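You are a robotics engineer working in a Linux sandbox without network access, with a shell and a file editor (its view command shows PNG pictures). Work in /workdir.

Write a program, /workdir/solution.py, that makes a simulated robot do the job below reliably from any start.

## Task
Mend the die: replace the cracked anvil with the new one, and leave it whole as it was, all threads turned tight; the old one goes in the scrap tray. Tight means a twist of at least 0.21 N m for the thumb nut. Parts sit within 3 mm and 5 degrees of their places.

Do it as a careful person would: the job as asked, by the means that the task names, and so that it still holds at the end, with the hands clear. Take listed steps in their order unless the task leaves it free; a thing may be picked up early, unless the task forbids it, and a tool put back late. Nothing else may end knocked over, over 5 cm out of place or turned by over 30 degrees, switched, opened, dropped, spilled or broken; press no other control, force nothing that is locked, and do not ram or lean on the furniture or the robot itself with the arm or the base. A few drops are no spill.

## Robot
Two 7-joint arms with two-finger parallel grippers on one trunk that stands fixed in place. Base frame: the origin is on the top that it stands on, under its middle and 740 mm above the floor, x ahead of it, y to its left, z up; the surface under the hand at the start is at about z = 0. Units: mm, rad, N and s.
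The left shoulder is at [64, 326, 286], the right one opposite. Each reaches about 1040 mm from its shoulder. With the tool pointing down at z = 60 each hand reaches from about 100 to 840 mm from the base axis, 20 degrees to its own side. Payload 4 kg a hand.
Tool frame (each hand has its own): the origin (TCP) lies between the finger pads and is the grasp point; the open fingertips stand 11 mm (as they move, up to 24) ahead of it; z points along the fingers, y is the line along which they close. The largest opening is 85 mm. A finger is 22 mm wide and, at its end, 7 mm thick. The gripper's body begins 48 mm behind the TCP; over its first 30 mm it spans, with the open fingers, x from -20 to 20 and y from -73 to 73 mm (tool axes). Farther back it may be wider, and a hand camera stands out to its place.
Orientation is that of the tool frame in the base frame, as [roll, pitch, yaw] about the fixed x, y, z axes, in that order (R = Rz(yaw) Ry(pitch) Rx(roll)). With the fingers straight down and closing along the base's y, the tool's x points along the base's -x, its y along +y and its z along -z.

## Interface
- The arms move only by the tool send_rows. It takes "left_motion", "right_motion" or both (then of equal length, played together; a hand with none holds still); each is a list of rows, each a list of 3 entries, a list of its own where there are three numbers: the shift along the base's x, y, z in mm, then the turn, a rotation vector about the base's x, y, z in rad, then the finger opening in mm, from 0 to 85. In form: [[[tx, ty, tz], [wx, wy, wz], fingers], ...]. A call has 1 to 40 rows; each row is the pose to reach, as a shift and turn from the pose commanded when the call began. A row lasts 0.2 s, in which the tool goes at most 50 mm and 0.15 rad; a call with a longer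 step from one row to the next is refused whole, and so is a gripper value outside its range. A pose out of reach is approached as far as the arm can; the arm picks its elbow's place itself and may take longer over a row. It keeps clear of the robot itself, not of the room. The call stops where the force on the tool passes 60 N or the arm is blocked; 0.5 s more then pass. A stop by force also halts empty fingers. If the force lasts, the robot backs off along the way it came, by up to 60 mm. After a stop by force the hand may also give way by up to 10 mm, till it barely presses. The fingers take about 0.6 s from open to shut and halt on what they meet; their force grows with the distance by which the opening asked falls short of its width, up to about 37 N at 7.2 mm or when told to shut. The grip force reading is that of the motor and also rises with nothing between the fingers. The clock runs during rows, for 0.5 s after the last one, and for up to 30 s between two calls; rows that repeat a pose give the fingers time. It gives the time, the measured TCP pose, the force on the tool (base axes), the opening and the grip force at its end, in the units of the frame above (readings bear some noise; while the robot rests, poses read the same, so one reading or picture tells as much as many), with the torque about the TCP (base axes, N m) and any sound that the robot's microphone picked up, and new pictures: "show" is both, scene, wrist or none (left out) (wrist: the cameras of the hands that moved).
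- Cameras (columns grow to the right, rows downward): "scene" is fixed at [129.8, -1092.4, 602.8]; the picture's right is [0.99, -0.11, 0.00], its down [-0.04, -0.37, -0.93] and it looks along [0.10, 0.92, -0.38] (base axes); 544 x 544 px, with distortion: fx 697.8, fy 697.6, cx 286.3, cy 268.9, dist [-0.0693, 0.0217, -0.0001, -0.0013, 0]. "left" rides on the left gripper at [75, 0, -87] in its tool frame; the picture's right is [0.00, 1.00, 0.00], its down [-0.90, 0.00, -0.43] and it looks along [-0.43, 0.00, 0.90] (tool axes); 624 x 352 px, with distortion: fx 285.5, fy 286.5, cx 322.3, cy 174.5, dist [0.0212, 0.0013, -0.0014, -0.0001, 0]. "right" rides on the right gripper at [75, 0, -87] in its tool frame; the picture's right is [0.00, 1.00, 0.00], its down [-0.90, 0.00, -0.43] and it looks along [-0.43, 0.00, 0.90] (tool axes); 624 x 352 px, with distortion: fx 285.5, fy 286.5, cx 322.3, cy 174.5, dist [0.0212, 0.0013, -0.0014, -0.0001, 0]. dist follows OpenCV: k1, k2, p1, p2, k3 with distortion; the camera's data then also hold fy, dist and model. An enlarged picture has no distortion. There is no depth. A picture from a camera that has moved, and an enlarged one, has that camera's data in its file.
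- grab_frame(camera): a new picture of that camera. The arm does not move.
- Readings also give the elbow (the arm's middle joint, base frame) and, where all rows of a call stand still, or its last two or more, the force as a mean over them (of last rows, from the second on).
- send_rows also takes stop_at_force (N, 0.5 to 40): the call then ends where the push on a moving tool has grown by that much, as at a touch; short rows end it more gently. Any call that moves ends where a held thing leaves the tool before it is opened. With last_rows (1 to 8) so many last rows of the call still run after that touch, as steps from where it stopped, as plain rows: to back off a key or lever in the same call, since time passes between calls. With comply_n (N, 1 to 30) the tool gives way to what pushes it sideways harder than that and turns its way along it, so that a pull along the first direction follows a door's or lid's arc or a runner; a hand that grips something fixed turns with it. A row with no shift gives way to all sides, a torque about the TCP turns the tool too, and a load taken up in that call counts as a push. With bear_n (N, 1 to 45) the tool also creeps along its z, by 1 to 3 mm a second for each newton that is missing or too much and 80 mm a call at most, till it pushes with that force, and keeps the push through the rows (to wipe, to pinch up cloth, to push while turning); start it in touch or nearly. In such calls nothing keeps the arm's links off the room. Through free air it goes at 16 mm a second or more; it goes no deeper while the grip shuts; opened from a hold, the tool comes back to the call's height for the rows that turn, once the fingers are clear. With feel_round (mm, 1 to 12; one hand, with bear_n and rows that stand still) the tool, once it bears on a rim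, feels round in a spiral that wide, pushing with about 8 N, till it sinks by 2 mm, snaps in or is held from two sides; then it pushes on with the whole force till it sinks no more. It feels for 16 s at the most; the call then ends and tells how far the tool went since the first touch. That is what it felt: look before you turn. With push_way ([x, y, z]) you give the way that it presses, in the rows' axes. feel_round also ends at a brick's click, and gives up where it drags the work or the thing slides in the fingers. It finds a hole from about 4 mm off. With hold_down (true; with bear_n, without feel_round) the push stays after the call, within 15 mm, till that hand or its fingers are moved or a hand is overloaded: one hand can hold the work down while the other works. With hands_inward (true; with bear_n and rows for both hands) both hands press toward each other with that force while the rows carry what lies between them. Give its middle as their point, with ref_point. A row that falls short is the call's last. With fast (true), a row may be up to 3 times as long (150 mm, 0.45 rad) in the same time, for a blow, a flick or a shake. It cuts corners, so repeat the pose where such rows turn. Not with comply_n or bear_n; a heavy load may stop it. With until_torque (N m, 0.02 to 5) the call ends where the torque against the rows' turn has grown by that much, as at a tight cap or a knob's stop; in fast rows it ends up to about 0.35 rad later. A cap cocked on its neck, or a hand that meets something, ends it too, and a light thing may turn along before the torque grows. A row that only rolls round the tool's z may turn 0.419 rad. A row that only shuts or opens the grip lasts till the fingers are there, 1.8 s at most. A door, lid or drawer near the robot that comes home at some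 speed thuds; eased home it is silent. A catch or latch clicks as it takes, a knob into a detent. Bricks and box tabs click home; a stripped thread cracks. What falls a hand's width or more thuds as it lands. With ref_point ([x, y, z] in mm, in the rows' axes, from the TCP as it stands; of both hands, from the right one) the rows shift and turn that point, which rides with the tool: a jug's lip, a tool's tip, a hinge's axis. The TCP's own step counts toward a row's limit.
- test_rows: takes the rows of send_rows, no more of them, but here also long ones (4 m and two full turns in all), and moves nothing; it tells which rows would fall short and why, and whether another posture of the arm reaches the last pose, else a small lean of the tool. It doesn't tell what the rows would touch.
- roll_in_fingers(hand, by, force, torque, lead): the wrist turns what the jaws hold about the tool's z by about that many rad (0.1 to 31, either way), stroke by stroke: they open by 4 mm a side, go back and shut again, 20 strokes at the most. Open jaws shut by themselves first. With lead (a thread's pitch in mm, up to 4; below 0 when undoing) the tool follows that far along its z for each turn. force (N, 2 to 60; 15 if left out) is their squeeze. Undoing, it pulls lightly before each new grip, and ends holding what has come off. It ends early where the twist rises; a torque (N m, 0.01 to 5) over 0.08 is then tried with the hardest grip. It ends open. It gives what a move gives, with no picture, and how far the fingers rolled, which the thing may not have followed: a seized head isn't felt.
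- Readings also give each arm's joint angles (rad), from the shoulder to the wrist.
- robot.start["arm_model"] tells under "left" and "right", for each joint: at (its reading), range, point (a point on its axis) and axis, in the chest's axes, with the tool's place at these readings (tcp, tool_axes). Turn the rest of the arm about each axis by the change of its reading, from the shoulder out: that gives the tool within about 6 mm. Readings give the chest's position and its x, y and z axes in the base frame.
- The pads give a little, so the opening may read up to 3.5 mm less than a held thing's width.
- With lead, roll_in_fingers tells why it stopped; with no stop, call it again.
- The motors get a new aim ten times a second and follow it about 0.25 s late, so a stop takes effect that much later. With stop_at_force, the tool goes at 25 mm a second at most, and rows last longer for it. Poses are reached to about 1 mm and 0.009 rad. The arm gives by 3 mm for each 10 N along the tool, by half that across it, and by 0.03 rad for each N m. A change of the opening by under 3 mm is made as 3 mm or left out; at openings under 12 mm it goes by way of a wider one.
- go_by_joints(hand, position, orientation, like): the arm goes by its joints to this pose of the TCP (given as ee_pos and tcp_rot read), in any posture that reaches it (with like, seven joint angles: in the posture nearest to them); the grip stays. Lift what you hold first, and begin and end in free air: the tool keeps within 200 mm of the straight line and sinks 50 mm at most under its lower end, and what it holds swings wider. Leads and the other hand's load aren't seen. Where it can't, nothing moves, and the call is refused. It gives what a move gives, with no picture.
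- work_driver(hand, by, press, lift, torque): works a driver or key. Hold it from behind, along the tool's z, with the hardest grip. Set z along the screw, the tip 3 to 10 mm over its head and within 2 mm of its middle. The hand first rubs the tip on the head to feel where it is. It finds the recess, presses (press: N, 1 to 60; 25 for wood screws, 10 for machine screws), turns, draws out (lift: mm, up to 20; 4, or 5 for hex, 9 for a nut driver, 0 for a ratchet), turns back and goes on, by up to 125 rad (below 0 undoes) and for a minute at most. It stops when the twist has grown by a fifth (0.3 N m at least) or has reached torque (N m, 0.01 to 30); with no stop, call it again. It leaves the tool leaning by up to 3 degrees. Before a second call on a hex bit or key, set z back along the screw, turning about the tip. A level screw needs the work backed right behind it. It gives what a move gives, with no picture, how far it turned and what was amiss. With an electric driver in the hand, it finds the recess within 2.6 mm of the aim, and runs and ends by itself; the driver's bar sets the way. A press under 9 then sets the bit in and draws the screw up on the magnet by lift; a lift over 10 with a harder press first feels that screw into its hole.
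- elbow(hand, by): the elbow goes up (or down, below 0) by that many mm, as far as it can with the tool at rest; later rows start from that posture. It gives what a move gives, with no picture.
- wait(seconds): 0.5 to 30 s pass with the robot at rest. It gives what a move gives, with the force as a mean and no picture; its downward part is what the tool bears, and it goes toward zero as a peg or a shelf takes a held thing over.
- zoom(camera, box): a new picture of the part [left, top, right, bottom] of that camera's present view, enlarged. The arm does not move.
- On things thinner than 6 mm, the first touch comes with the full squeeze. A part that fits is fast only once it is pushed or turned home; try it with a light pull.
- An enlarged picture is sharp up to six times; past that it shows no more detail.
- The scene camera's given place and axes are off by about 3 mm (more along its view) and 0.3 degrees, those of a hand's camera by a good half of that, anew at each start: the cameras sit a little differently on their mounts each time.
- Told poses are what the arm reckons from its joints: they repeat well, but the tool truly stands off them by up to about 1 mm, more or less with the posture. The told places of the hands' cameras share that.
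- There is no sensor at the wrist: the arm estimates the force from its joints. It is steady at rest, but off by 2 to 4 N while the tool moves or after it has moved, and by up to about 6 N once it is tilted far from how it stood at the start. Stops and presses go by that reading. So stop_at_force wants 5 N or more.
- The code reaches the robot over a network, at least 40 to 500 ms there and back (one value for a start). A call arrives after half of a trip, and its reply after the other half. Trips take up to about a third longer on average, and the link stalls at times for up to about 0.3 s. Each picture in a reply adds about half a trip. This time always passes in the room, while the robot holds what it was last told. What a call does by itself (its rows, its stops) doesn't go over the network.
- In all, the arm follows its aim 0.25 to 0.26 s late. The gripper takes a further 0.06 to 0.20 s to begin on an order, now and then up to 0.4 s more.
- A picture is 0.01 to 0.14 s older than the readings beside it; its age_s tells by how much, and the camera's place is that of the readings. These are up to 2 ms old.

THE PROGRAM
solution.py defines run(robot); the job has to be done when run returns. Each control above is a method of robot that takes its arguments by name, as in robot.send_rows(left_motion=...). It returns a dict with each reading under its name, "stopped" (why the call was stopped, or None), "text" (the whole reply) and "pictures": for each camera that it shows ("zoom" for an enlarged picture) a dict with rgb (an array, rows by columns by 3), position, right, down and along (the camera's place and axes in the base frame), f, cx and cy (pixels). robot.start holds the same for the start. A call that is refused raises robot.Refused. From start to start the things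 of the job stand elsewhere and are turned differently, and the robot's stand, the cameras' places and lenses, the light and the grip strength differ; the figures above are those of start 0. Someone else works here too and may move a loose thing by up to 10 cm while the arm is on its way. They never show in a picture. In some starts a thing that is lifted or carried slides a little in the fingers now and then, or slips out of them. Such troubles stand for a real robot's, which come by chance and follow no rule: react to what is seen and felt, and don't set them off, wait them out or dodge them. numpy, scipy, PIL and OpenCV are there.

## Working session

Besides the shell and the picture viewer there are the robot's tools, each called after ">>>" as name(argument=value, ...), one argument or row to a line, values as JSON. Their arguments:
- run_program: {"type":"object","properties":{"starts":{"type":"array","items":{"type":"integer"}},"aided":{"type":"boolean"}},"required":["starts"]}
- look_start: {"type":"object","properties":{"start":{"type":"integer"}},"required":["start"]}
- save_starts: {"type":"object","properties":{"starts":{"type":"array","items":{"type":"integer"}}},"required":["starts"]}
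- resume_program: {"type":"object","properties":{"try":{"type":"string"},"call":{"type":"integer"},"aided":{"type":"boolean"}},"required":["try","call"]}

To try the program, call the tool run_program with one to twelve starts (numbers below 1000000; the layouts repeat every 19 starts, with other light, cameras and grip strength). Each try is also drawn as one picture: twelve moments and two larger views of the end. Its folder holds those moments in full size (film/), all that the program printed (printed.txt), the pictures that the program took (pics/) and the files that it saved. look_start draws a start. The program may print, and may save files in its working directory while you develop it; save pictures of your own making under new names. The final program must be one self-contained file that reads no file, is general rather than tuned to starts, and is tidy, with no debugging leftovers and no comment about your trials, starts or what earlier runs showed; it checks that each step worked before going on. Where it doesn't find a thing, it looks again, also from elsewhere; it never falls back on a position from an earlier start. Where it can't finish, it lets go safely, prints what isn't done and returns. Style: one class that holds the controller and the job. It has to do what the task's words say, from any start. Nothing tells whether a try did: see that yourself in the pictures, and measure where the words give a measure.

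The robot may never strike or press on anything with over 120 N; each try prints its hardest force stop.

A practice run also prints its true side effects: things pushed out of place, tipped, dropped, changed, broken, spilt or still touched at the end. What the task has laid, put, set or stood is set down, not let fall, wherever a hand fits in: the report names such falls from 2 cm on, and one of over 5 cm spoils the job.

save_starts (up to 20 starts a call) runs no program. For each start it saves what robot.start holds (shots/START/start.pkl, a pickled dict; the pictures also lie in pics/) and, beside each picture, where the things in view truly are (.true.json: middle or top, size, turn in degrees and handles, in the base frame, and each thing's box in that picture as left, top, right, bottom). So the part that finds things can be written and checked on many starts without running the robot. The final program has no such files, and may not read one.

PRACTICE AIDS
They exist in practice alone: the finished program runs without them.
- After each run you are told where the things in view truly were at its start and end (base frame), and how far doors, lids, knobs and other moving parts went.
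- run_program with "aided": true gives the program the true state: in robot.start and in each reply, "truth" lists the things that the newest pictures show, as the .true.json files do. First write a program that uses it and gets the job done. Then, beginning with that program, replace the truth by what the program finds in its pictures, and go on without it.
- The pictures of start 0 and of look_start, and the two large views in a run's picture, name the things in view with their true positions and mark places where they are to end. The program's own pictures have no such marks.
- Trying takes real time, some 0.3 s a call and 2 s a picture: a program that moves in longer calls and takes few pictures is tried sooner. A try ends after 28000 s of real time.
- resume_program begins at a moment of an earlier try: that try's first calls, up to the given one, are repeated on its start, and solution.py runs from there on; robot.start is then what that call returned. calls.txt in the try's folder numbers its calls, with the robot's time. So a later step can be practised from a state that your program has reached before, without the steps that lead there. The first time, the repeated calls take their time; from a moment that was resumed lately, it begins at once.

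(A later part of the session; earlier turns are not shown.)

```bash
cd /workdir && sed -n 1,420p src/d_class.py
```

```text
# ---------------------------------------------------------------- the job

TIGHTENING_TORQUE = 0.45
CHECKING_TORQUE = 0.38
SEAT_TOLERANCE = 3.5
GOOD_MATCH = 0.5
SURE_MATCH = 0.55
SHINY_MATCH = 0.42
ATTEMPTS = 15
OUT_OF_REACH = "out of reach"


def thing(name, form, seat=None):
    """Something on the bench; seat is where it belongs in the frame of the die's shoe.

    pose is None while it is lost, and doubtful while it has not been seen from close by.
    undisturbed marks the parts on the die that nothing can have moved, and fell those that came
    to rest by slipping from the fingers.  false_leads are places where it only seemed to be.
    """
    return SimpleNamespace(name=name, shape=form, seat=seat, pose=None, last_pose=pose_at(400), false_leads=[],
                           doubtful=False, fell=False, on_die=False, undisturbed=False)


class DieMender:
    """Drives the arms, keeps track of the things on the bench and does the job."""

    def __init__(self, robot):
        self.robot = robot
        self.reading = robot.start
        self.lenses = robot.start["pictures"]
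        self.hand = "right"
        self.aims = {hand: self.tool(hand) for hand in SIDES}
        self.openings = dict.fromkeys(SIDES, 85)
        self.mount_errors = {}
        self.held = self.grip = self.width = None
        self.dice = np.random.default_rng(0)
        self.whim = np.zeros(3)
        self.free = np.zeros(MAP_PLACES.shape[:2], bool)
        self.foreign = np.zeros(MAP_PLACES.shape[:2], bool)
        self.clutter = np.zeros(MAP_PLACES.shape[:2], np.float32)

        self.body = thing("robot", ROBOT_BODY)
        self.body.pose = np.eye(4)
        self.shoe = thing("die", SHOE, np.eye(4))
        self.tray = thing("scrap tray", TRAY)
        self.leaflet = thing("leaflet", LEAFLET)
        self.old_anvil = thing("cracked anvil", OLD_ANVIL, pose_at(z=16))
        self.new_anvil = thing("new anvil", NEW_ANVIL, pose_at(z=16))
        self.stripper = thing("stripper plate", STRIPPER, pose_at(z=34))
        self.punch = thing("punch plate", PUNCH, pose_at(z=56))
        self.springs = [thing(f"spring {k}", SPRING, pose_at(x, z=40)) for k, x in enumerate(PILLARS, 1)]
        self.nuts = [thing(f"thumb nut {k}", NUT, pose_at(x, z=86)) for k, x in enumerate(PILLARS, 1)]
        self.stack = [self.stripper, *self.springs, self.punch, *self.nuts]
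        for part in (self.old_anvil, *self.stack):
            part.on_die = part.undisturbed = True
        self.things = [self.body, self.tray, self.shoe, self.leaflet, self.old_anvil, self.new_anvil, *self.stack]

    # ------------------------------------------------------------ controller

    @property
    def aim(self):
        """The pose last commanded to the working hand."""
        return self.aims[self.hand]

    @property
    def gap(self):
        return self.reading[f"{self.hand}_finger_gap"]

    def tool(self, hand=None):
        """The measured pose of a hand."""
        hand = hand or self.hand
        return pose_at(*self.reading[f"{hand}_ee_pos"], *self.reading[f"{hand}_tcp_rot"][::-1])

    def command(self, control, ends_at=None, **arguments):
        """Runs a control of the robot and returns why it stopped early, if it did."""
        self.reading = getattr(self.robot, control)(**arguments)
        stopped = self.reading["stopped"] or (OUT_OF_REACH if OUT_OF_REACH in self.reading["text"] else None)
        self.aims[self.hand] = self.tool() if stopped or ends_at is None else ends_at
        if self.held:
            self.held.pose = self.tool() @ self.grip
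            if self.gap < self.width - 4.5:
                part, self.held = self.held, None
                part.fell = True
                self.lose(part)
                raise RuntimeError(f"the {part.name} slipped out of the fingers")
        return stopped

    def send(self, rows, ends_at, **options):
        return self.command("send_rows", ends_at, **{f"{self.hand}_motion": rows}, **options)

    def follow(self, waypoints, pace=35.0, **options):
        """Moves through the waypoints by at most pace mm a row; returns why it stopped, if it did."""
        poses = [self.aim]
        for waypoint in waypoints:
            start, step = poses[-1], between(poses[-1], waypoint)
            count = int(max(np.linalg.norm(step[:3]) / pace, np.linalg.norm(step[3:]) / 0.125)) + 1
            poses += [nudged(start, step * k / count) for k in range(1, count + 1)]
        for first in range(1, len(poses), 40):
            batch = poses[first:first + 40]
            stopped = self.send(as_rows(self.aim, batch, self.openings[self.hand]), batch[-1], **options)
            if stopped:
                return stopped
        return None

    def probe(self, goal, limit, pace=5.0):
        """Goes straight to the goal unless the push grows by limit first; tells if it did."""
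        start, step = self.aim, between(self.aim, goal)
        stopped = self.follow([goal], pace, stop_at_force=limit)
        if stopped and "row's line" in self.reading["text"]:
            share = between(start, self.tool())[:3] @ step[:3] / max(step[:3] @ step[:3], 1.0)
            self.aims[self.hand] = nudged(start, step * share)
        return stopped not in (None, OUT_OF_REACH)

    def slide(self, height, limit, pace=5.0):
        """Probes straight up or down by this much."""
        return self.probe(shifted(self.aim, height * UP), limit, pace)

    def set_fingers(self, opening):
        self.openings[self.hand] = min(opening, 85)
        self.follow([self.aim])

    def twist(self):
        """The tool's twist from the arm's bearing, on the side of the circle where the wrist is wound."""
        joint = SIDES[self.hand] * self.reading[f"{self.hand}_joint angles"][6]
        twist = polar(self.hand, self.aim)[2]
        return twist if abs(twist) < TWIST_LIMIT else joint + wrap(twist - joint)

    def roll_to(self, twist, lead=0.0):
        """Rolls the upright tool to this twist, following a thread of this pitch."""
        angle = twist - self.twist()
        step = np.r_[lead * angle / (2 * PI) * UP, -angle * self.aim[:3, 2]]
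        count = int(abs(angle) / 0.4) + 1
        rows = [[(step[:3] * k / count).tolist(), (step[3:] * k / count).tolist(), self.openings[self.hand]]
                for k in range(1, count + 1)]
        stopped = self.send(rows, nudged(self.aim, step))
        if stopped:
            raise RuntimeError(f"the wrist was stopped: {stopped}")

    # ------------------------------------------------------------ getting about

    def placed_things(self, ignore=()):
        return [item for item in self.things
                if item.pose is not None and item is not self.held and all(item is not other for other in ignore)]

    def die_things(self):
        return [self.shoe] + [item for item in self.things if item.on_die]

    def relief(self, margin, ignore=(), clutter=True):
        """Map of how high things stand, each widened by the margin."""
        heights = self.clutter * clutter
        for item in self.placed_things(ignore):
            points = apply(item.pose, item.shape.cloud)
            col, row = np.rint(cells(points)).astype(int).clip(0, np.array(heights.shape[::-1]) - 1).T
            np.maximum.at(heights, (row, col), points[:, 2].astype(np.float32))
        return cv2.dilate(cv2.morphologyEx(heights, cv2.MORPH_CLOSE, SQUARE), disc(round(margin / CELL)))

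    def safe_relief(self, margin=12, ignore=()):
        """The relief that the hand keeps over on its way."""
        return np.maximum(self.relief(margin, ignore) + 10, 38)

    def hand_cloud(self, opening=None):
        """Points all over the working hand and what it holds, in the tool frame."""
        cloud = hand_shape(round(self.gap if opening is None else opening)).cloud
        return np.r_[cloud, apply(self.grip, self.held.shape.cloud)] if self.held else cloud

    @staticmethod
    def headroom(pose, cloud, relief):
        points = apply(pose, cloud)
        return np.min(points[:, 2] - sample(relief, cells(points)))

    def route(self, goal, bulge, cloud, relief):
        """Poses that swing round the shoulder to the goal, lifted over what stands in the way."""
        start, end = polar(self.hand, self.aim), polar(self.hand, goal)
        start[2] = self.twist()
        change = end - start
        count = int(max((apart(self.aim, goal) + 2 * abs(bulge)) / 22,
                        np.linalg.norm([change[0] + change[2], *change[3:]]) / 0.11)) + 1
        track = np.linspace(start, end, count + 1)
        track[:, 1] += bulge * np.sin(np.linspace(0, PI, count + 1))
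        poses = [from_polar(self.hand, *point) for point in track]
        lowest = maximum_filter1d([-self.headroom(pose, cloud, relief) for pose in poses], 3)
        lowest[[0, -1]] = np.maximum(lowest[[0, -1]], [self.aim[2, 3], goal[2, 3]])
        return [shifted(pose, height * UP) for pose, height in zip(poses, taut(lowest))]

    def clear_route(self, goal, opening, relief):
        """The lowest route over the relief to the goal that the arm can follow, or None."""
        cloud = np.r_[self.hand_cloud(), self.hand_cloud(None if self.held else opening)]
        routes = []
        for bulge in (0, -60, 60, -130, 130, -220, 220) if apart(self.aim, goal) > 60 else (0,):
            poses = self.route(goal, bulge, cloud, relief)
            if all(effort(self.hand, pose) < np.inf for pose in poses[2:] + poses[-1:]):
                routes.append((max(pose[2, 3] for pose in poses) + abs(bulge) / 2, poses))
        for _, poses in sorted(routes, key=lambda entry: entry[0]):
            rows = as_rows(self.aim, poses[:-1:max(3, len(poses) // 12)] + poses[-1:], opening)
            if "fall short" not in self.robot.test_rows(**{f"{self.hand}_motion": rows})["text"]:
                return poses
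        return None

    def rise(self):
        """Takes the hand straight up, well over all that stands on the bench."""
        self.follow([shifted(self.aim, max(0, 420 - self.aim[2, 3]) * UP)])

    def go_by_joints(self, tool):
        """Takes the raised hand to an upright pose, with the arm in its plain posture."""
        side = SIDES[self.hand]
        bearing, _, twist, _, _ = polar(self.hand, tool)
        self.command("go_by_joints", hand=self.hand, position=tool[:3, 3].tolist(), orientation=[PI, 0, yaw_of(tool)],
                     like=[side * bearing, 0.3, 0, 1.3, 0, 1.6, side * twist])

    def mind_posture(self):
        """Rights a flipped wrist and raises a sagging elbow, which might touch what stands on the bench."""
        if self.reading[f"{self.hand}_joint angles"][5] < 0 and not self.held:
            self.rise()
            self.go_by_joints(out_of_the_way(self.hand))
        sag = plain_posture(self.hand, self.aim)[1] - self.reading[f"{self.hand}_elbow"][2]
        if sag > 60:
            self.command("elbow", hand=self.hand, by=float(sag))

    def travel(self, goal, opening=85):
        """Goes through free air to the goal, or as low over it as is clear; tells if there was a way."""
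        self.mind_posture()
        opening = 0 if self.held else opening
        poses = self.clear_route(goal, opening, self.safe_relief())
        if poses is None and self.headroom(self.aim, self.hand_cloud(85), self.safe_relief()) < -60:
            opening = min(opening, self.openings[self.hand])
            poses = (self.clear_route(goal, opening, self.safe_relief(2))
                     or self.clear_route(goal, opening, self.safe_relief(2, [self.body])))
        if poses is None:
            return False
        if opening > self.gap + 3 and self.headroom(self.aim, self.hand_cloud(opening), self.relief(4)) < 0:
            self.follow(poses[:2])
            poses = poses[1:]
        self.openings[self.hand] = opening
        for stretch in (poses + poses[-1:], poses[-1:]):
            stopped = self.follow(stretch)
            if stopped:
                raise RuntimeError(f"the arm was stopped on its way: {stopped}")
            if not self.retrim():
                break
        return True

    def retrim(self):
        """Brings the aim in line with the hand at rest in free air; tells if they were far apart."""
        drift = between(self.aim, self.tool())
        far = np.linalg.norm(drift[:3]) > 2.2 or np.linalg.norm(drift[3:]) > 0.015
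        self.aims[self.hand] = nudged(self.aim, drift * (1 if far else 0.3))
        return far

    def go_over(self, goal, height, opening=85):
        if goal is None or not self.travel(shifted(goal, height * UP), opening):
            raise RuntimeError("no clear way for the arm")

    def withdraw(self):
        """Takes the working hand up and out to its own side."""
        if not any(self.travel(out_of_the_way(self.hand, distance)) for distance in (390, 330, 450)):
            raise RuntimeError("no clear way for the arm")

    def use(self, hand):
        """Makes this the working hand, with the other one out of its way."""
        if hand != self.hand:
            self.withdraw()
            self.hand = hand
        if hand not in self.mount_errors and self.shoe.pose is not None:
            self.calibrate()

    def nearest_hand(self, *places):
        """The hand that works most easily over these places."""
        def strain(hand):
            distances = [np.linalg.norm(place[:2] - SHOULDERS[hand][:2]) for place in places]
            return np.maximum(0, np.abs(np.subtract(distances, 470)) - 130).sum() + 15 * (hand != self.hand)
        return min(SIDES, key=strain)

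    # ------------------------------------------------------------ looking

    def look(self, item=None):
        """A picture from the working hand, enlarged on the item if one is given."""
        lens = as_view(self.lenses[self.hand])
        frame = np.array(lens.rgb.shape[1::-1])
        low, high = np.zeros(2), frame
        if item:
            pixels = project(lens, apply(item.pose, item.shape.corners), self.tool() @ CAMERA_IN_TOOL)
            low, high = (pixels.min(0) - 30).clip(0, frame), (pixels.max(0) + 30).clip(0, frame)
            size = frame * np.clip(max((high - low) / frame), 0.33, 1.0)
            low = ((low + high - size) / 2).clip(0, frame - size)
            high = low + size
        box = [int(value) for value in (*low, *high)]
        view = as_view(self.robot.zoom(camera=self.hand, box=box)["pictures"]["zoom"])
        view.camera = nudged(view.camera, self.mount_errors.get(self.hand, np.zeros(6)), view.camera[:3, :3])
        view.fine = view.rgb.astype(np.float32)
        view.colours = colour_masks(view.rgb)
        view.colours["floor"] &= item is None
        border = 1.8 * pixels_per_mm(view, self.tool()[:3, 3])
        view.fingers = grown(silhouette(view, hand_shape(round(self.gap)).solids[:4], self.tool()), border)
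        view.covered = view.fingers.copy()
        if self.held:
            view.covered |= grown(silhouette(view, self.held.shape.solids, self.held.pose), 2 * border)
        return view

    def peer(self, point, distance, twist, pitch=0.0):
        """Points the camera at a place from about this distance, twist and pitch; tells if it could."""
        bearing = polar(self.hand, pose_at(*point, roll=PI))[0]
        cloud, relief = self.hand_cloud(85), self.safe_relief()
        options = []
        for turn, tip, farther, ahead in itertools.product(
                (0, -0.4, 0.4, -0.9, 0.9, -1.6, 1.6), (0, -0.25, 0.25, -0.55, 0.55), (0, -25, 50), (0, -40, 40)):
            target = apply(CAMERA_IN_TOOL, [0, ahead, distance + farther])
            tool = pose_at(*point, bearing + twist + turn, pitch + tip, PI) @ pose_at(*-target)
            cost = effort(self.hand, tool) / 4 + abs(turn) + 4 * abs(tip) + abs(farther) / 40 + abs(ahead) / 60
            if cost < np.inf:
                options.append((cost, tool))
        options.sort(key=lambda option: option[0])
        clear = (tool for _, tool in options if self.headroom(tool, cloud, relief) > -15)
        return any(self.travel(tool) for tool in itertools.islice(clear, 8))

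    def look_around(self, point, distance, item=None):
        """Pictures of a place from all sides that the arm can get to."""
        twists = np.array([2.3, 0.8, -0.8, -2.3]) * (1 if self.twist() > 0 else -1)
        views = [self.look(item) for twist in twists if self.peer(point, distance, twist)]
        if not views:
            raise RuntimeError("no way to get a look")
        return views

    def hidden_in(self, view, ignore=()):
        """The pixels that show the hand or known things."""
        known = np.zeros_like(view.covered)
        for item in self.placed_things(ignore):
            known |= silhouette(view, item.shape.solids, item.pose)
        return view.covered | grown(known, 3)

    def evidence(self, view, item):
        """How each pixel speaks for showing this thing: from 1 for its colour to -1 for the bench."""
        shade, own = view.colours["shade"], view.colours[item.shape.colour]
        weights = np.where(view.colours["bench"], np.where(shade < 0.6, -0.4, -1.0), 0.3)
        blind = view.covered | view.colours["floor"]
        for other in self.placed_things([item]):
            known = grown(silhouette(view, other.shape.solids, other.pose), 3)
            weights[known] = -0.3
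            if other is self.shoe and item is self.new_anvil and known.any() and not self.stripper.on_die:
                blind |= known & (shade < 1.25 * np.median(shade[known]))
            elif other is self.body or other is self.leaflet or other.shape.colour == item.shape.colour:
                blind |= known
        return np.where(blind, 0, np.where(own, 1, weights)).astype(np.float32)

    def is_guided(self, part, pose):
        """Whether a part in this pose is on its seat, or over it on the pillars or in the pocket."""
        offset = np.linalg.inv(self.shoe.pose @ part.seat) @ pose
        return bool(apart(offset, np.eye(4)) < 2.5 and tilt_of(offset) < 0.08
                    and (part.shape.round or abs(np.sin(yaw_of(offset))) < 0.06)
                    and -2.5 < offset[2, 3] < self.guided_length(part) - 2)

    def implausibility(self, part, pose, relief):
        """How far, up to 8 mm, a part in this pose would float in the air or be buried in the relief."""
        if self.shoe.pose is not None and self.is_guided(part, pose):
            return 0
        floating = self.headroom(pose, part.shape.cloud, relief)
        buried = -self.headroom(pose, part.shape.cloud, cv2.erode(relief, disc(4))) - 8
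        return np.clip(max(floating, buried, -apply(pose, part.shape.corners)[:, 2].min()), 0, 8)

    def candidates(self, item, views, attitudes=(np.eye(4),), heights=(0,)):
        """(score, pose) pairs, best first, for where a thing may be in the views."""
        evidence = [self.evidence(view, item) for view in views]
        relief, found = self.relief(2, [item]), []
        for fit, pose in match_silhouette(views, evidence, item.shape, attitudes, heights, relief):
            if item is not self.leaflet and pose[:3, 0] @ item.last_pose[:3, 0] < 0:
                pose = pose @ pose_at(yaw=PI)
            middle = apply(pose, [item.shape.middle])
            fit -= 0.2 * sample(self.foreign, cells(middle))[0]
            fit -= any(np.linalg.norm(middle - lead) < 45 for lead in item.false_leads)
            if len(attitudes) > 1 and fit > 0.45:
                fit -= 0.015 * self.implausibility(item, pose, relief)
            if fit > 0.45:
                found.append((fit - apart(pose, item.last_pose) / 2500, pose))
        return distinct(item.shape, found)

    def fallen_candidates(self, part, views):
        """The candidates for a part that may lie any way up, on the bench or on the die."""
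        heights = {0, TRAY_FLOOR, POCKET_RIM} | {round(item.seat[2, 3] + item.shape.height)
                                                 for item in self.die_things()[1:] if item is not part}
        return self.candidates(part, views, part.shape.attitudes, sorted(heights))

    def spot(self, item, views):
        """Places a lost thing roughly where the views show it; tells if they do."""
        if item is self.shoe:
            return self.spot_die(views)
        found = self.candidates(item, views) if item.seat is None else self.fallen_candidates(item, views)
        if found:
            item.pose, item.doubtful = found[0][1], item.seat is not None
        return bool(found)

    def spot_die(self, views):
        """Places the die and what sits on it by its topmost plate; tells if the views show it."""
        marker = next((plate for plate in (self.punch, self.stripper) if plate.on_die), self.shoe)
        for _, pose in self.candidates(marker, views, heights=marker.seat[2, 3:])[:1]:
            self.shoe.pose = pose @ np.linalg.inv(marker.seat)
            for part in self.die_things()[1:]:
                part.pose = shifted(self.shoe.pose @ part.seat, max(0, part.last_pose[2, 3] - part.seat[2, 3]) * UP)
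        return self.shoe.pose is not None

    def match(self, views, items, spread, axes=np.eye(3)):
        """Fits the items, as one body, to the edges: the share that matches, their motion and the camera's.

        spread is the likely error along and about the axes, and may go on with that of the camera.
        """
        points = np.concatenate([apply(item.pose, item.shape.rim_points) for item in items])
        ways = np.concatenate([item.shape.rim_ways @ item.pose[:3, :3].T for item in items])
        frame = pose_at(*points.mean(0))
        frame[:3, :3] = axes
        spread = np.pad(np.array(spread, float), (0, 12 - len(spread)))

        def motion(state):
            return nudged(frame, state[:6], axes) @ np.linalg.inv(frame)

        def attempt(state):
            moved, seen, rims = apply(motion(state), points), [], []
            for view in views:
                mask = view.fingers if items[0] is self.held else view.covered
                shows = ~sample(np.pad(mask[4:-4, 4:-4], 4, constant_values=True), project(view, moved), True)
                for item in self.placed_things(items):
```

```bash
cd /workdir && sed -n 420,800p src/d_class.py
```

```text
                for item in self.placed_things(items):
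                    shows &= ~blocked(moved, view.camera[:3, 3], item.shape, item.pose)
                for item in items:
                    shows &= ~blocked(moved, view.camera[:3, 3], item.shape, motion(state) @ item.pose)
                if shows.sum() >= 20:
                    seen.append(view)
                    rims.append((points[shows], ways[shows]))
            return match_edges(seen, rims, frame, spread, state) if seen else (state, 0.0)

        stride = np.r_[np.full(3, 5.0), np.full(3, 7 / np.linalg.norm(points - points.mean(0), axis=1).max())]
        counts = np.floor(2 * spread[:6] / stride).astype(int)
        starts = sorted(itertools.product(*(range(-n, n + 1) for n in counts)), key=np.linalg.norm)
        state, share = np.zeros(12), 0.0
        for start in starts[:80]:
            state, share = max((state, share), attempt(np.r_[start * stride, np.zeros(6)]), key=lambda r: r[1])
            if share > 0.85:
                break
        state, share = attempt(state)
        return share, motion(state), state[6:]

    def measure(self, views, part, spread, axes=np.eye(3)):
        """Corrects the pose of a part from its edges; tells if they matched."""
        share, motion, _ = self.match(views, [part], spread, axes)
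        if share > GOOD_MATCH:
            part.pose = motion @ part.pose
        return share > GOOD_MATCH

    def measure_die(self, views, spread=(6, 6, 0.3, 0, 0, 0.04)):
        """Corrects the pose of the die, and returns the error of the camera's mount."""
        items = [self.shoe] + [item for item in self.things if item.undisturbed]
        share, motion, mount_error = self.match(views, items, spread)
        if share < GOOD_MATCH:
            self.lose(self.shoe)
            raise RuntimeError("the die is not where it was")
        for item in self.die_things():
            item.pose = motion @ item.pose
        return mount_error

    def measure_grip(self):
        """Finds how the held part sits between the fingers; tells if it could be made out."""
        part, views, axes = self.held, [self.look(self.held)], self.tool()[:3, :3]
        firm = self.match(views, [part], (2, 0.4, 0.15, 0, 0.002, 0), axes)
        slid = self.match(views, [part], (5, 0.4, 5, 0, 0.15, 0), axes)
        share, motion, _ = firm if firm[0] > slid[0] - 0.1 else slid
        if share < GOOD_MATCH:
            self.set_fingers(0)
            return False
        part.pose = motion @ part.pose
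        self.grip = np.linalg.inv(self.tool()) @ part.pose
        return True

    def calibrate(self):
        """Finds how the camera sits on the working hand from views of the die from all sides."""
        views = self.look_around(apply(self.shoe.pose, [0, 0, 55]), 220, self.shoe)
        places = []
        for view in views:
            self.measure_die([view], (6, 6, 1.5, 0, 0, 0.04))
            places.append(self.shoe.pose[:3, 3] * (1, 1, 0))
        for item in self.die_things()[::-1]:
            item.pose = shifted(item.pose, np.mean(places, axis=0) - self.shoe.pose[:3, 3])
        self.mount_errors[self.hand] = self.measure_die(views, (3, 3, 0, 0, 0, 0.02, 2, 2, 2, 0.004, 0.004, 0.004))

    def map_bench(self, views):
        """Notes where the bench is bare, and how high the unknown things on it may stand."""
        def seen(masks, height=0.0):
            return np.any([on_map(view, mask, height) for view, mask in zip(views, masks)], axis=0)

        other = [opened(~view.colours["bench"] & ~self.hidden_in(view)) for view in views]
        green = [view.colours["bench"] & ~view.covered for view in views]
        bare = seen(green)
        taken = opened(seen(other) & ~bare)
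        self.free = (self.free | bare) & ~taken
        self.foreign &= ~bare
        self.clutter[bare | (self.relief(4, clutter=False) > 0)] = 0
        if len(views) > 1:
            taken = opened(taken & ~seen([view.colours["floor"] for view in views]))
            for height in (16, 35, 70, 110, 280):
                self.clutter[taken] = height
                taken &= ~seen(green, height)

    def overview(self, ahead):
        """Pictures of the whole bench from both hands, held high and this far ahead."""
        views = []
        for self.hand in SIDES:
            self.openings[self.hand] = 85
            self.rise()
        for self.hand in sorted(SIDES, key=lambda hand: SIDES[hand] * self.tool(hand)[1, 3]):
            side = SIDES[self.hand]
            self.go_by_joints(pose_at(ahead, -300 * side, 460, -side * PI / 2, 0, PI))
        for self.hand in SIDES:
            for shift in (250, -250):
                views.append(self.look())
                self.follow([shifted(self.aim, [0, shift * SIDES[self.hand], 0])])
        return views

    def survey(self):
        """Finds the tray, the die, the leaflet and the new anvil, and maps the bench."""
        views = []
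        for ahead in (450, 580, 330):
            views += self.overview(ahead)
            for item in self.things[1:]:
                item.pose = None
            self.spot(self.tray, views)
            if self.spot_die(views):
                if self.spot(self.leaflet, views) and (np.linalg.inv(self.leaflet.pose) @ self.shoe.pose)[1, 3] > 0:
                    self.leaflet.pose = self.leaflet.pose @ pose_at(yaw=PI)
                self.new_anvil.pose = next((pose for _, pose in self.candidates(self.new_anvil, views)), None)
            if all(item.pose is not None for item in self.things):
                break
        if self.shoe.pose is None:
            raise RuntimeError("the die is not to be seen")
        self.map_bench(views)
        self.foreign = self.clutter > 0
        first = self.nearest_hand(*(nut.pose[:3, 3] for nut in self.nuts))
        self.hand, = set(SIDES) - {first}
        self.use(first)

    def lose(self, item):
        """Forgets where a thing is, and with the die, where the parts on it are."""
        for lost in self.die_things() if item is self.shoe else [item]:
            lost.last_pose, lost.pose = lost.pose, None
        item.on_die = item.undisturbed = False

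    def is_gone(self, item, views):
        """Whether the views show bare bench where a thing should be."""
        bare = []
        for view in views:
            inside = silhouette(view, item.shape.solids, item.pose) & ~self.hidden_in(view, [item])
            bare += list(view.colours["bench"][inside] & (view.colours["shade"][inside] > 0.7))
        return len(bare) > 200 and np.mean(bare) > (0.7 if item is self.new_anvil else 0.5)

    def take_stock(self, place, distance=340):
        """Looks over the bench round a place, finds again what has moved or fallen there and maps it anew."""
        views = self.look_around(np.r_[place[:2], 0], distance)
        for item in self.placed_things([self.body]):
            if not item.on_die and self.is_gone(item, views):
                self.lose(item)
        for item in self.things:
            if item.doubtful and item.pose is not None and apart(item.pose, pose_at(*place[:2])) < 200:
                item.last_pose = item.pose
                self.spot(item, views)
            elif item.pose is None and not item.on_die:
                self.spot(item, views)
        self.map_bench(views)

    def find(self, item):
        """Makes sure that a thing has a place, by looking for it in a widening round if it is lost."""
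        for offset, distance in [((0, 0), 340), ((0, 0), 480)] + [(step, 420) for step in ring(220, corners=6)]:
            place = item.last_pose[:2, 3] + offset
            if item.pose is None and np.linalg.norm(place - (450, 0)) < 600:
                self.use(self.nearest_hand(place))
                with contextlib.suppress(RuntimeError):
                    self.take_stock(place, distance)
        if item.pose is None:
            item.false_leads.clear()
            raise RuntimeError(f"the {item.name} is not to be found")

    def examine(self, part, tool):
        """Looks from close by, with the hand turned as in this pose, where exactly an upright part is."""
        if not self.peer(apply(part.pose, [0, 0, part.shape.height]), 185, *polar(self.hand, tool)[2:4]):
            raise RuntimeError(f"no way to look at the {part.name}")
        if part.on_die or part is self.shoe:
            self.measure_die([self.look(self.shoe)])
        else:
            self.confirm(part, 5)

    def confirm(self, part, leeway):
        """Corrects the pose of an upright part by about this much at most, unless something hides it."""
        points, eye = apply(part.pose, part.shape.rim_points), (self.tool() @ CAMERA_IN_TOOL)[:3, 3]
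        hidden = [blocked(points, eye, item.shape, item.pose) for item in self.placed_things([part])]
        if np.any(hidden, axis=0).mean() < 0.4:
            spread = (leeway, leeway, 0.3, 0, 0, 0 if part.shape.round else leeway / 50)
            part.doubtful = not self.measure([self.look(part)], part, spread)
            if part.doubtful:
                raise RuntimeError(f"the {part.name} is not where it was")

    def by_its_punch(self, pose, views):
        """This pose of the punch plate, or the one turned over if the punch clearly shows on the other face."""
        lies = pose, pose @ pose_at(z=46, roll=PI)
        signs = [sum(punch_shows(view, lie, self.hidden_in(view, [self.punch])) for view in views) for lie in lies]
        return lies[int(signs[1] > signs[0] + 1500)]

    def likeliest_lie(self, part, views):
        """Of the lies of a part near its last pose, the one whose outline and edges suit the views best."""
        trials, relief, middle = [], self.relief(2, [part]), pose_at(*part.shape.middle)
        needed = SHINY_MATCH if part is self.new_anvil else SURE_MATCH

        def attempt(outline, pose):
            part.pose = tidied(part.shape, pose)
            share, motion, _ = self.match(views, [part], (2, 2, 2, 0.04, 0.04, 0.04))
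            pose = motion @ part.pose
            rims = apply(pose, part.shape.rim_points)
            in_sight = 1 - np.mean([blocked(rims, view.camera[:3, 3], part.shape, pose) for view in views])
            merit = outline / 2 + share + in_sight * (share - GOOD_MATCH) - self.implausibility(part, pose, relief) / 30
            trials.append(SimpleNamespace(merit=merit, outline=outline, share=share, pose=pose))
            trials.sort(key=lambda trial: -trial.merit)

        found = [entry for entry in self.fallen_candidates(part, views) if apart(entry[1], part.last_pose) < 60]
        for outline, pose in found[:20] + [(0.4, part.last_pose)]:
            attempt(outline, pose)
        for (outline, pose), roll, sink in itertools.product(found[:1], (0, PI), (0, 3, 6)):
            level_lie = pose_at(*(pose @ middle)[:3, 3] - sink * UP, yaw_of(pose), 0, roll)
            attempt(outline - 0.1, level_lie @ np.linalg.inv(middle))
        for _ in range(300):
            if trials[0].share > needed + 0.07:
                break
            parent = self.dice.choice(trials[:12])
            jolt = self.dice.normal(0, [3.5] * 3 + [6 / np.ptp(part.shape.corners)] * 3)
            attempt(parent.outline, nudged(parent.pose @ middle, jolt) @ np.linalg.inv(middle))
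        return next((trial.pose for trial in trials if trial.share > needed), None)

    def inspect(self, part):
        """Finds exactly how a doubtful part lies, whichever way up, from close views all round it."""
        if not part.doubtful:
            return
        part.last_pose, middle = part.pose, apply(part.pose, part.shape.middle)
        self.use(self.nearest_hand(middle))
        views = self.look_around(middle, 210, part)
        pose = self.likeliest_lie(part, views)
        if pose is None:
            part.false_leads = [*part.false_leads[-2:], middle]
            part.pose, part.on_die = None, False
            raise RuntimeError(f"the {part.name} is not where it seemed to be")
        part.pose = tidied(part.shape, self.by_its_punch(pose, views) if part is self.punch else pose)
        part.doubtful, part.on_die, part.false_leads = False, self.is_guided(part, part.pose), []
        for view in views:
            self.map_bench([view])

    # ------------------------------------------------------------ choosing poses

    def guided_length(self, part):
        """How far the part slides along the pillars, or into the pocket, on its way to its seat."""
        if part is self.old_anvil or part is self.new_anvil:
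            return POCKET_RIM - part.seat[2, 3]
        return STUD_TOP - part.seat[2, 3] - (16 if part is self.punch else 0)

    def over_its_seat(self, part):
        """How high a part on the die stands over its seat."""
        return part.pose[2, 3] - (self.shoe.pose @ part.seat)[2, 3]

    def cheapest(self, options, cloud, relief):
        """Of (cost, tool pose) pairs, the cheapest that the arm reaches and that is clear."""
        for cost, tool in sorted(options, key=lambda option: option[0] + self.whim @ option[1][:3, 0]):
            if cost < np.inf and self.headroom(tool, cloud, relief) > -0.5:
                return cost, tool
        return np.inf, None

    def at_seat(self, part, hand, grip, width, relief):
        """The cost and the best tool pose for putting a part that is held thus on its seat."""
        options = []
        for turn in np.arange(16) * PI / 8 if part.shape.round else (0, PI):
            tool = self.shoe.pose @ part.seat @ pose_at(yaw=turn) @ np.linalg.inv(grip)
            reversed_plate = turn > 0 and (part is self.stripper or part is self.punch)
            twisting = abs(polar(hand, tool)[2] - polar(hand, part.pose @ np.linalg.inv(grip))[2])
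            cost = effort(hand, tool, self.guided_length(part) + 15) + 4 * reversed_plate + 0.2 * twisting
            options.append((cost, tool))
        return self.cheapest(options, hand_shape(round(width) + 10).cloud, relief - 3 * (part is self.held))

    def at_tray(self, part, hand, grip, width, relief):
        """The cost and the best tool pose for setting a part that is held thus down in the tray."""
        options = []
        for turn, pitch in itertools.product(np.arange(16) * PI / 8, np.arange(-6, 7) * 0.15):
            tool = pose_at(yaw=yaw_of(self.tray.pose) + turn, pitch=pitch, roll=PI)
            for along in (0, -18, 18):
                place = apply(self.tray.pose @ pose_at(yaw=turn), [along, 0, TRAY_FLOOR])
                pose = pose_at(*place) @ standing(part.shape, tool @ grip) @ np.linalg.inv(grip)
                options.append((effort(hand, pose, 45) + 4 * abs(pitch) + abs(along) / 20, pose))
        cloud = np.r_[hand_shape(round(width) + 10).cloud, apply(grip, part.shape.cloud)]
        return self.cheapest(options, cloud, cv2.dilate(relief, disc(3)))

    def held_at(self, onward):
        """The tool pose that takes the held part to the place that onward plans for, or None."""
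        return onward(self.held, self.hand, self.grip, self.width, self.relief(4))[1]

    def grasps(self, part, onward, hands):
        """Ways to take a part, best first; the direct ones can take it on to where onward plans for."""
        relief, close_relief = self.relief(4, [part]), self.relief(2, [part])
        rise = self.guided_length(part) + 15 if part.on_die else 45
        options = []
        for hold in part.shape.holds:
            tool, grip = part.pose @ hold.tool, np.linalg.inv(hold.tool)
            if lean_of(tool) > LEAN_LIMIT or part.on_die and not hold.square:
                continue
            costs = {hand: max(effort(hand, tool, rise), effort(hand, tool @ pose_at(z=-35))) for hand in hands}
            if (min(costs.values()) == np.inf
                    or self.headroom(tool, hand_shape(round(hold.width) + 10).cloud, relief) < -0.3
                    or self.headroom(tool, hand_shape(round(hold.width)).cloud, close_relief) < -0.3):
                continue
            attitude = resting(part.shape, grip, round(hold.width))
            tilt = 2 * PI if attitude is None else off_upright(part.shape, attitude)
            detour = 7 * bool(onward) + 6 * tilt
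            for hand, cost in costs.items():
                further = np.inf
                if onward and hold.square and cost < np.inf:
                    further = onward(part, hand, grip, hold.width, relief)[0] / 2
                cost += hold.cost + min(further, detour) + 2.5 * (hand != self.hand)
                cost += 0.05 * abs(polar(hand, tool)[2] - self.twist()) + self.whim @ tool[:3, 0]
                if cost < np.inf:
                    options.append(SimpleNamespace(cost=cost, hand=hand, hold=hold, tilt=tilt, direct=further < detour))
        return sorted(options, key=lambda option: option.cost)

    def room(self, part):
        """Map of how far the bench is bare, but for this part, around each place."""
        return inset((self.free | (self.relief(8) > self.relief(8, [part]))) & (self.relief(2, [part]) == 0))

    def free_spots(self, attitude, goal):
        """Poses for the held part on bare bench within reach of the goal, best first and unlike each other."""
        part, room = self.held, self.room(self.held)
        places = MAP_PLACES[::6, ::6][room[::6, ::6] > 35]
        cost = np.linalg.norm(places - part.pose[:2, 3], axis=1) + np.linalg.norm(places - goal[:2], axis=1) / 2
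        for hand in {self.hand, self.nearest_hand(goal)}:
            cost += 4 * np.maximum(0, np.abs(np.linalg.norm(places - SHOULDERS[hand][:2], axis=1) - 470) - 140)
        beside_die = abs(apply(np.linalg.inv(self.shoe.pose), level(places, 0))[:, :2]) - (90, 48)
        cost += 4 * np.maximum(0, 125 - np.linalg.norm(beside_die.clip(0), axis=1))
        cost += 4 * np.maximum(0, 170 - sample(inset(hull_of(opened(self.free))), cells(places)))
        for column in (np.zeros(3), *SHOULDERS.values()):
            cost += 4 * np.maximum(0, 210 - np.linalg.norm(places - column[:2], axis=1))
        loose = self.relief(part.shape.corners[:, 1].max() + 10, self.die_things()) > 0
        way = part.pose[:2, 3] + np.linspace(0.2, 0.9, 8)[:, None, None] * (places - part.pose[:2, 3])
        cost += 25 * sample(loose, cells(way)).sum(0)
        outline = part.shape.cloud[::len(part.shape.cloud) // 60]
        options = []
        for turn in np.arange(-3, 5) * PI / 4:
            pose = pose_at(yaw=yaw_of(self.aim) - yaw_of(attitude @ np.linalg.inv(self.grip)) + turn) @ attitude
            space = sample(room, cells(places[:, None] + apply(pose, outline)[:, :2])).min(1)
            price = cost + 20 * abs(turn) - 2 * np.minimum(space, 55)
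            options += [(price[k], k, pose) for k in np.flatnonzero(space > 26)]
        cloud, relief = hand_shape(round(self.width) + 10).cloud, self.relief(14)
        if tilt_of(attitude) < 1e-3:
            cloud = np.r_[cloud, hand_shape(85).cloud]
        spots = []
        for price, k, pose in sorted(options, key=lambda option: option[0]):
            pose = shifted(pose, np.r_[places[k], 0])
            tool = pose @ np.linalg.inv(self.grip)
            strain = effort(self.hand, tool, 45) - 5 * lean_of(tool)
            if strain < np.inf and abs(polar(self.hand, tool)[2]) < 2.4 and self.headroom(tool, cloud, relief) > -4:
                spots.append((price + 40 * strain, pose))
                if len(spots) > 1000:
                    break
        unlike = []
        for _, pose in sorted(spots, key=lambda spot: spot[0]):
            if all(apart(pose, other) > 50 or not np.allclose(pose[:3, :3], other[:3, :3]) for other in unlike):
                unlike.append(pose)
        return unlike

    def leads_on(self, pose, onward):
        """Whether the held part, once stood in this pose, can be taken onward or be turned more upright."""
        part, tilt = self.held, off_upright(self.held.shape, pose)
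        if 0.02 < tilt < 1 or onward is None and tilt < 1:
            return True
        held_pose, part.pose = part.pose, pose
        best = self.grasps(part, onward, SIDES)[:1]
        part.pose = held_pose
        return any(choice.direct or choice.tilt < tilt - 0.5 for choice in best)

    def shove_starts(self, part, way, length, others, everything):
        """(cost, tool pose) pairs from which the shut fingers can push a part this way."""
        points, fingers = apply(part.pose, part.shape.cloud), hand_shape(0).cloud
        frame = pose_at(*points.mean(0)[:2], yaw=np.arctan2(way[1], way[0]))
        x, y, z = apply(np.linalg.inv(frame), points).T

        def clearance(tool):
            return min(self.headroom(shifted(tool, k * way), fingers, others) for k in np.linspace(0, length, 4))

        for aside in (0, 0.6 * y.min(), 0.6 * y.max()):
            rear = x[abs(y - aside) < 14].min()
            top = z[(abs(y - aside) < 7) & (x < rear + 20)].max(initial=0)
            for quarter, pitch in itertools.product(range(4), (0, -0.5, 0.5)):
                tool = frame @ pose_at(rear - 17, aside, 0, quarter * PI / 2, pitch, PI) @ pose_at(z=-fingertips(0))
                height = 1.5 - clearance(tool)
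                if height < top - 2.5 and self.headroom(shifted(tool, height * UP), fingers, everything) > 0:
                    yield abs(aside) / 3, shifted(tool, height * UP)
        for flip in (0, PI) if part is self.stripper else ():
            in_window = part.pose @ pose_at(0, 0, 1.5 + fingertips(0), flip, 0, PI)
            if lean_of(in_window) < LEAN_LIMIT and clearance(in_window) > 0:
                yield -15, in_window

    def shoves(self, part):
        """Pushes with the shut fingers that take a part into the open, best first."""
        points, room = apply(part.pose, part.shape.cloud), self.room(part)
        others, everything = self.relief(2, [part]), self.relief(2)
```

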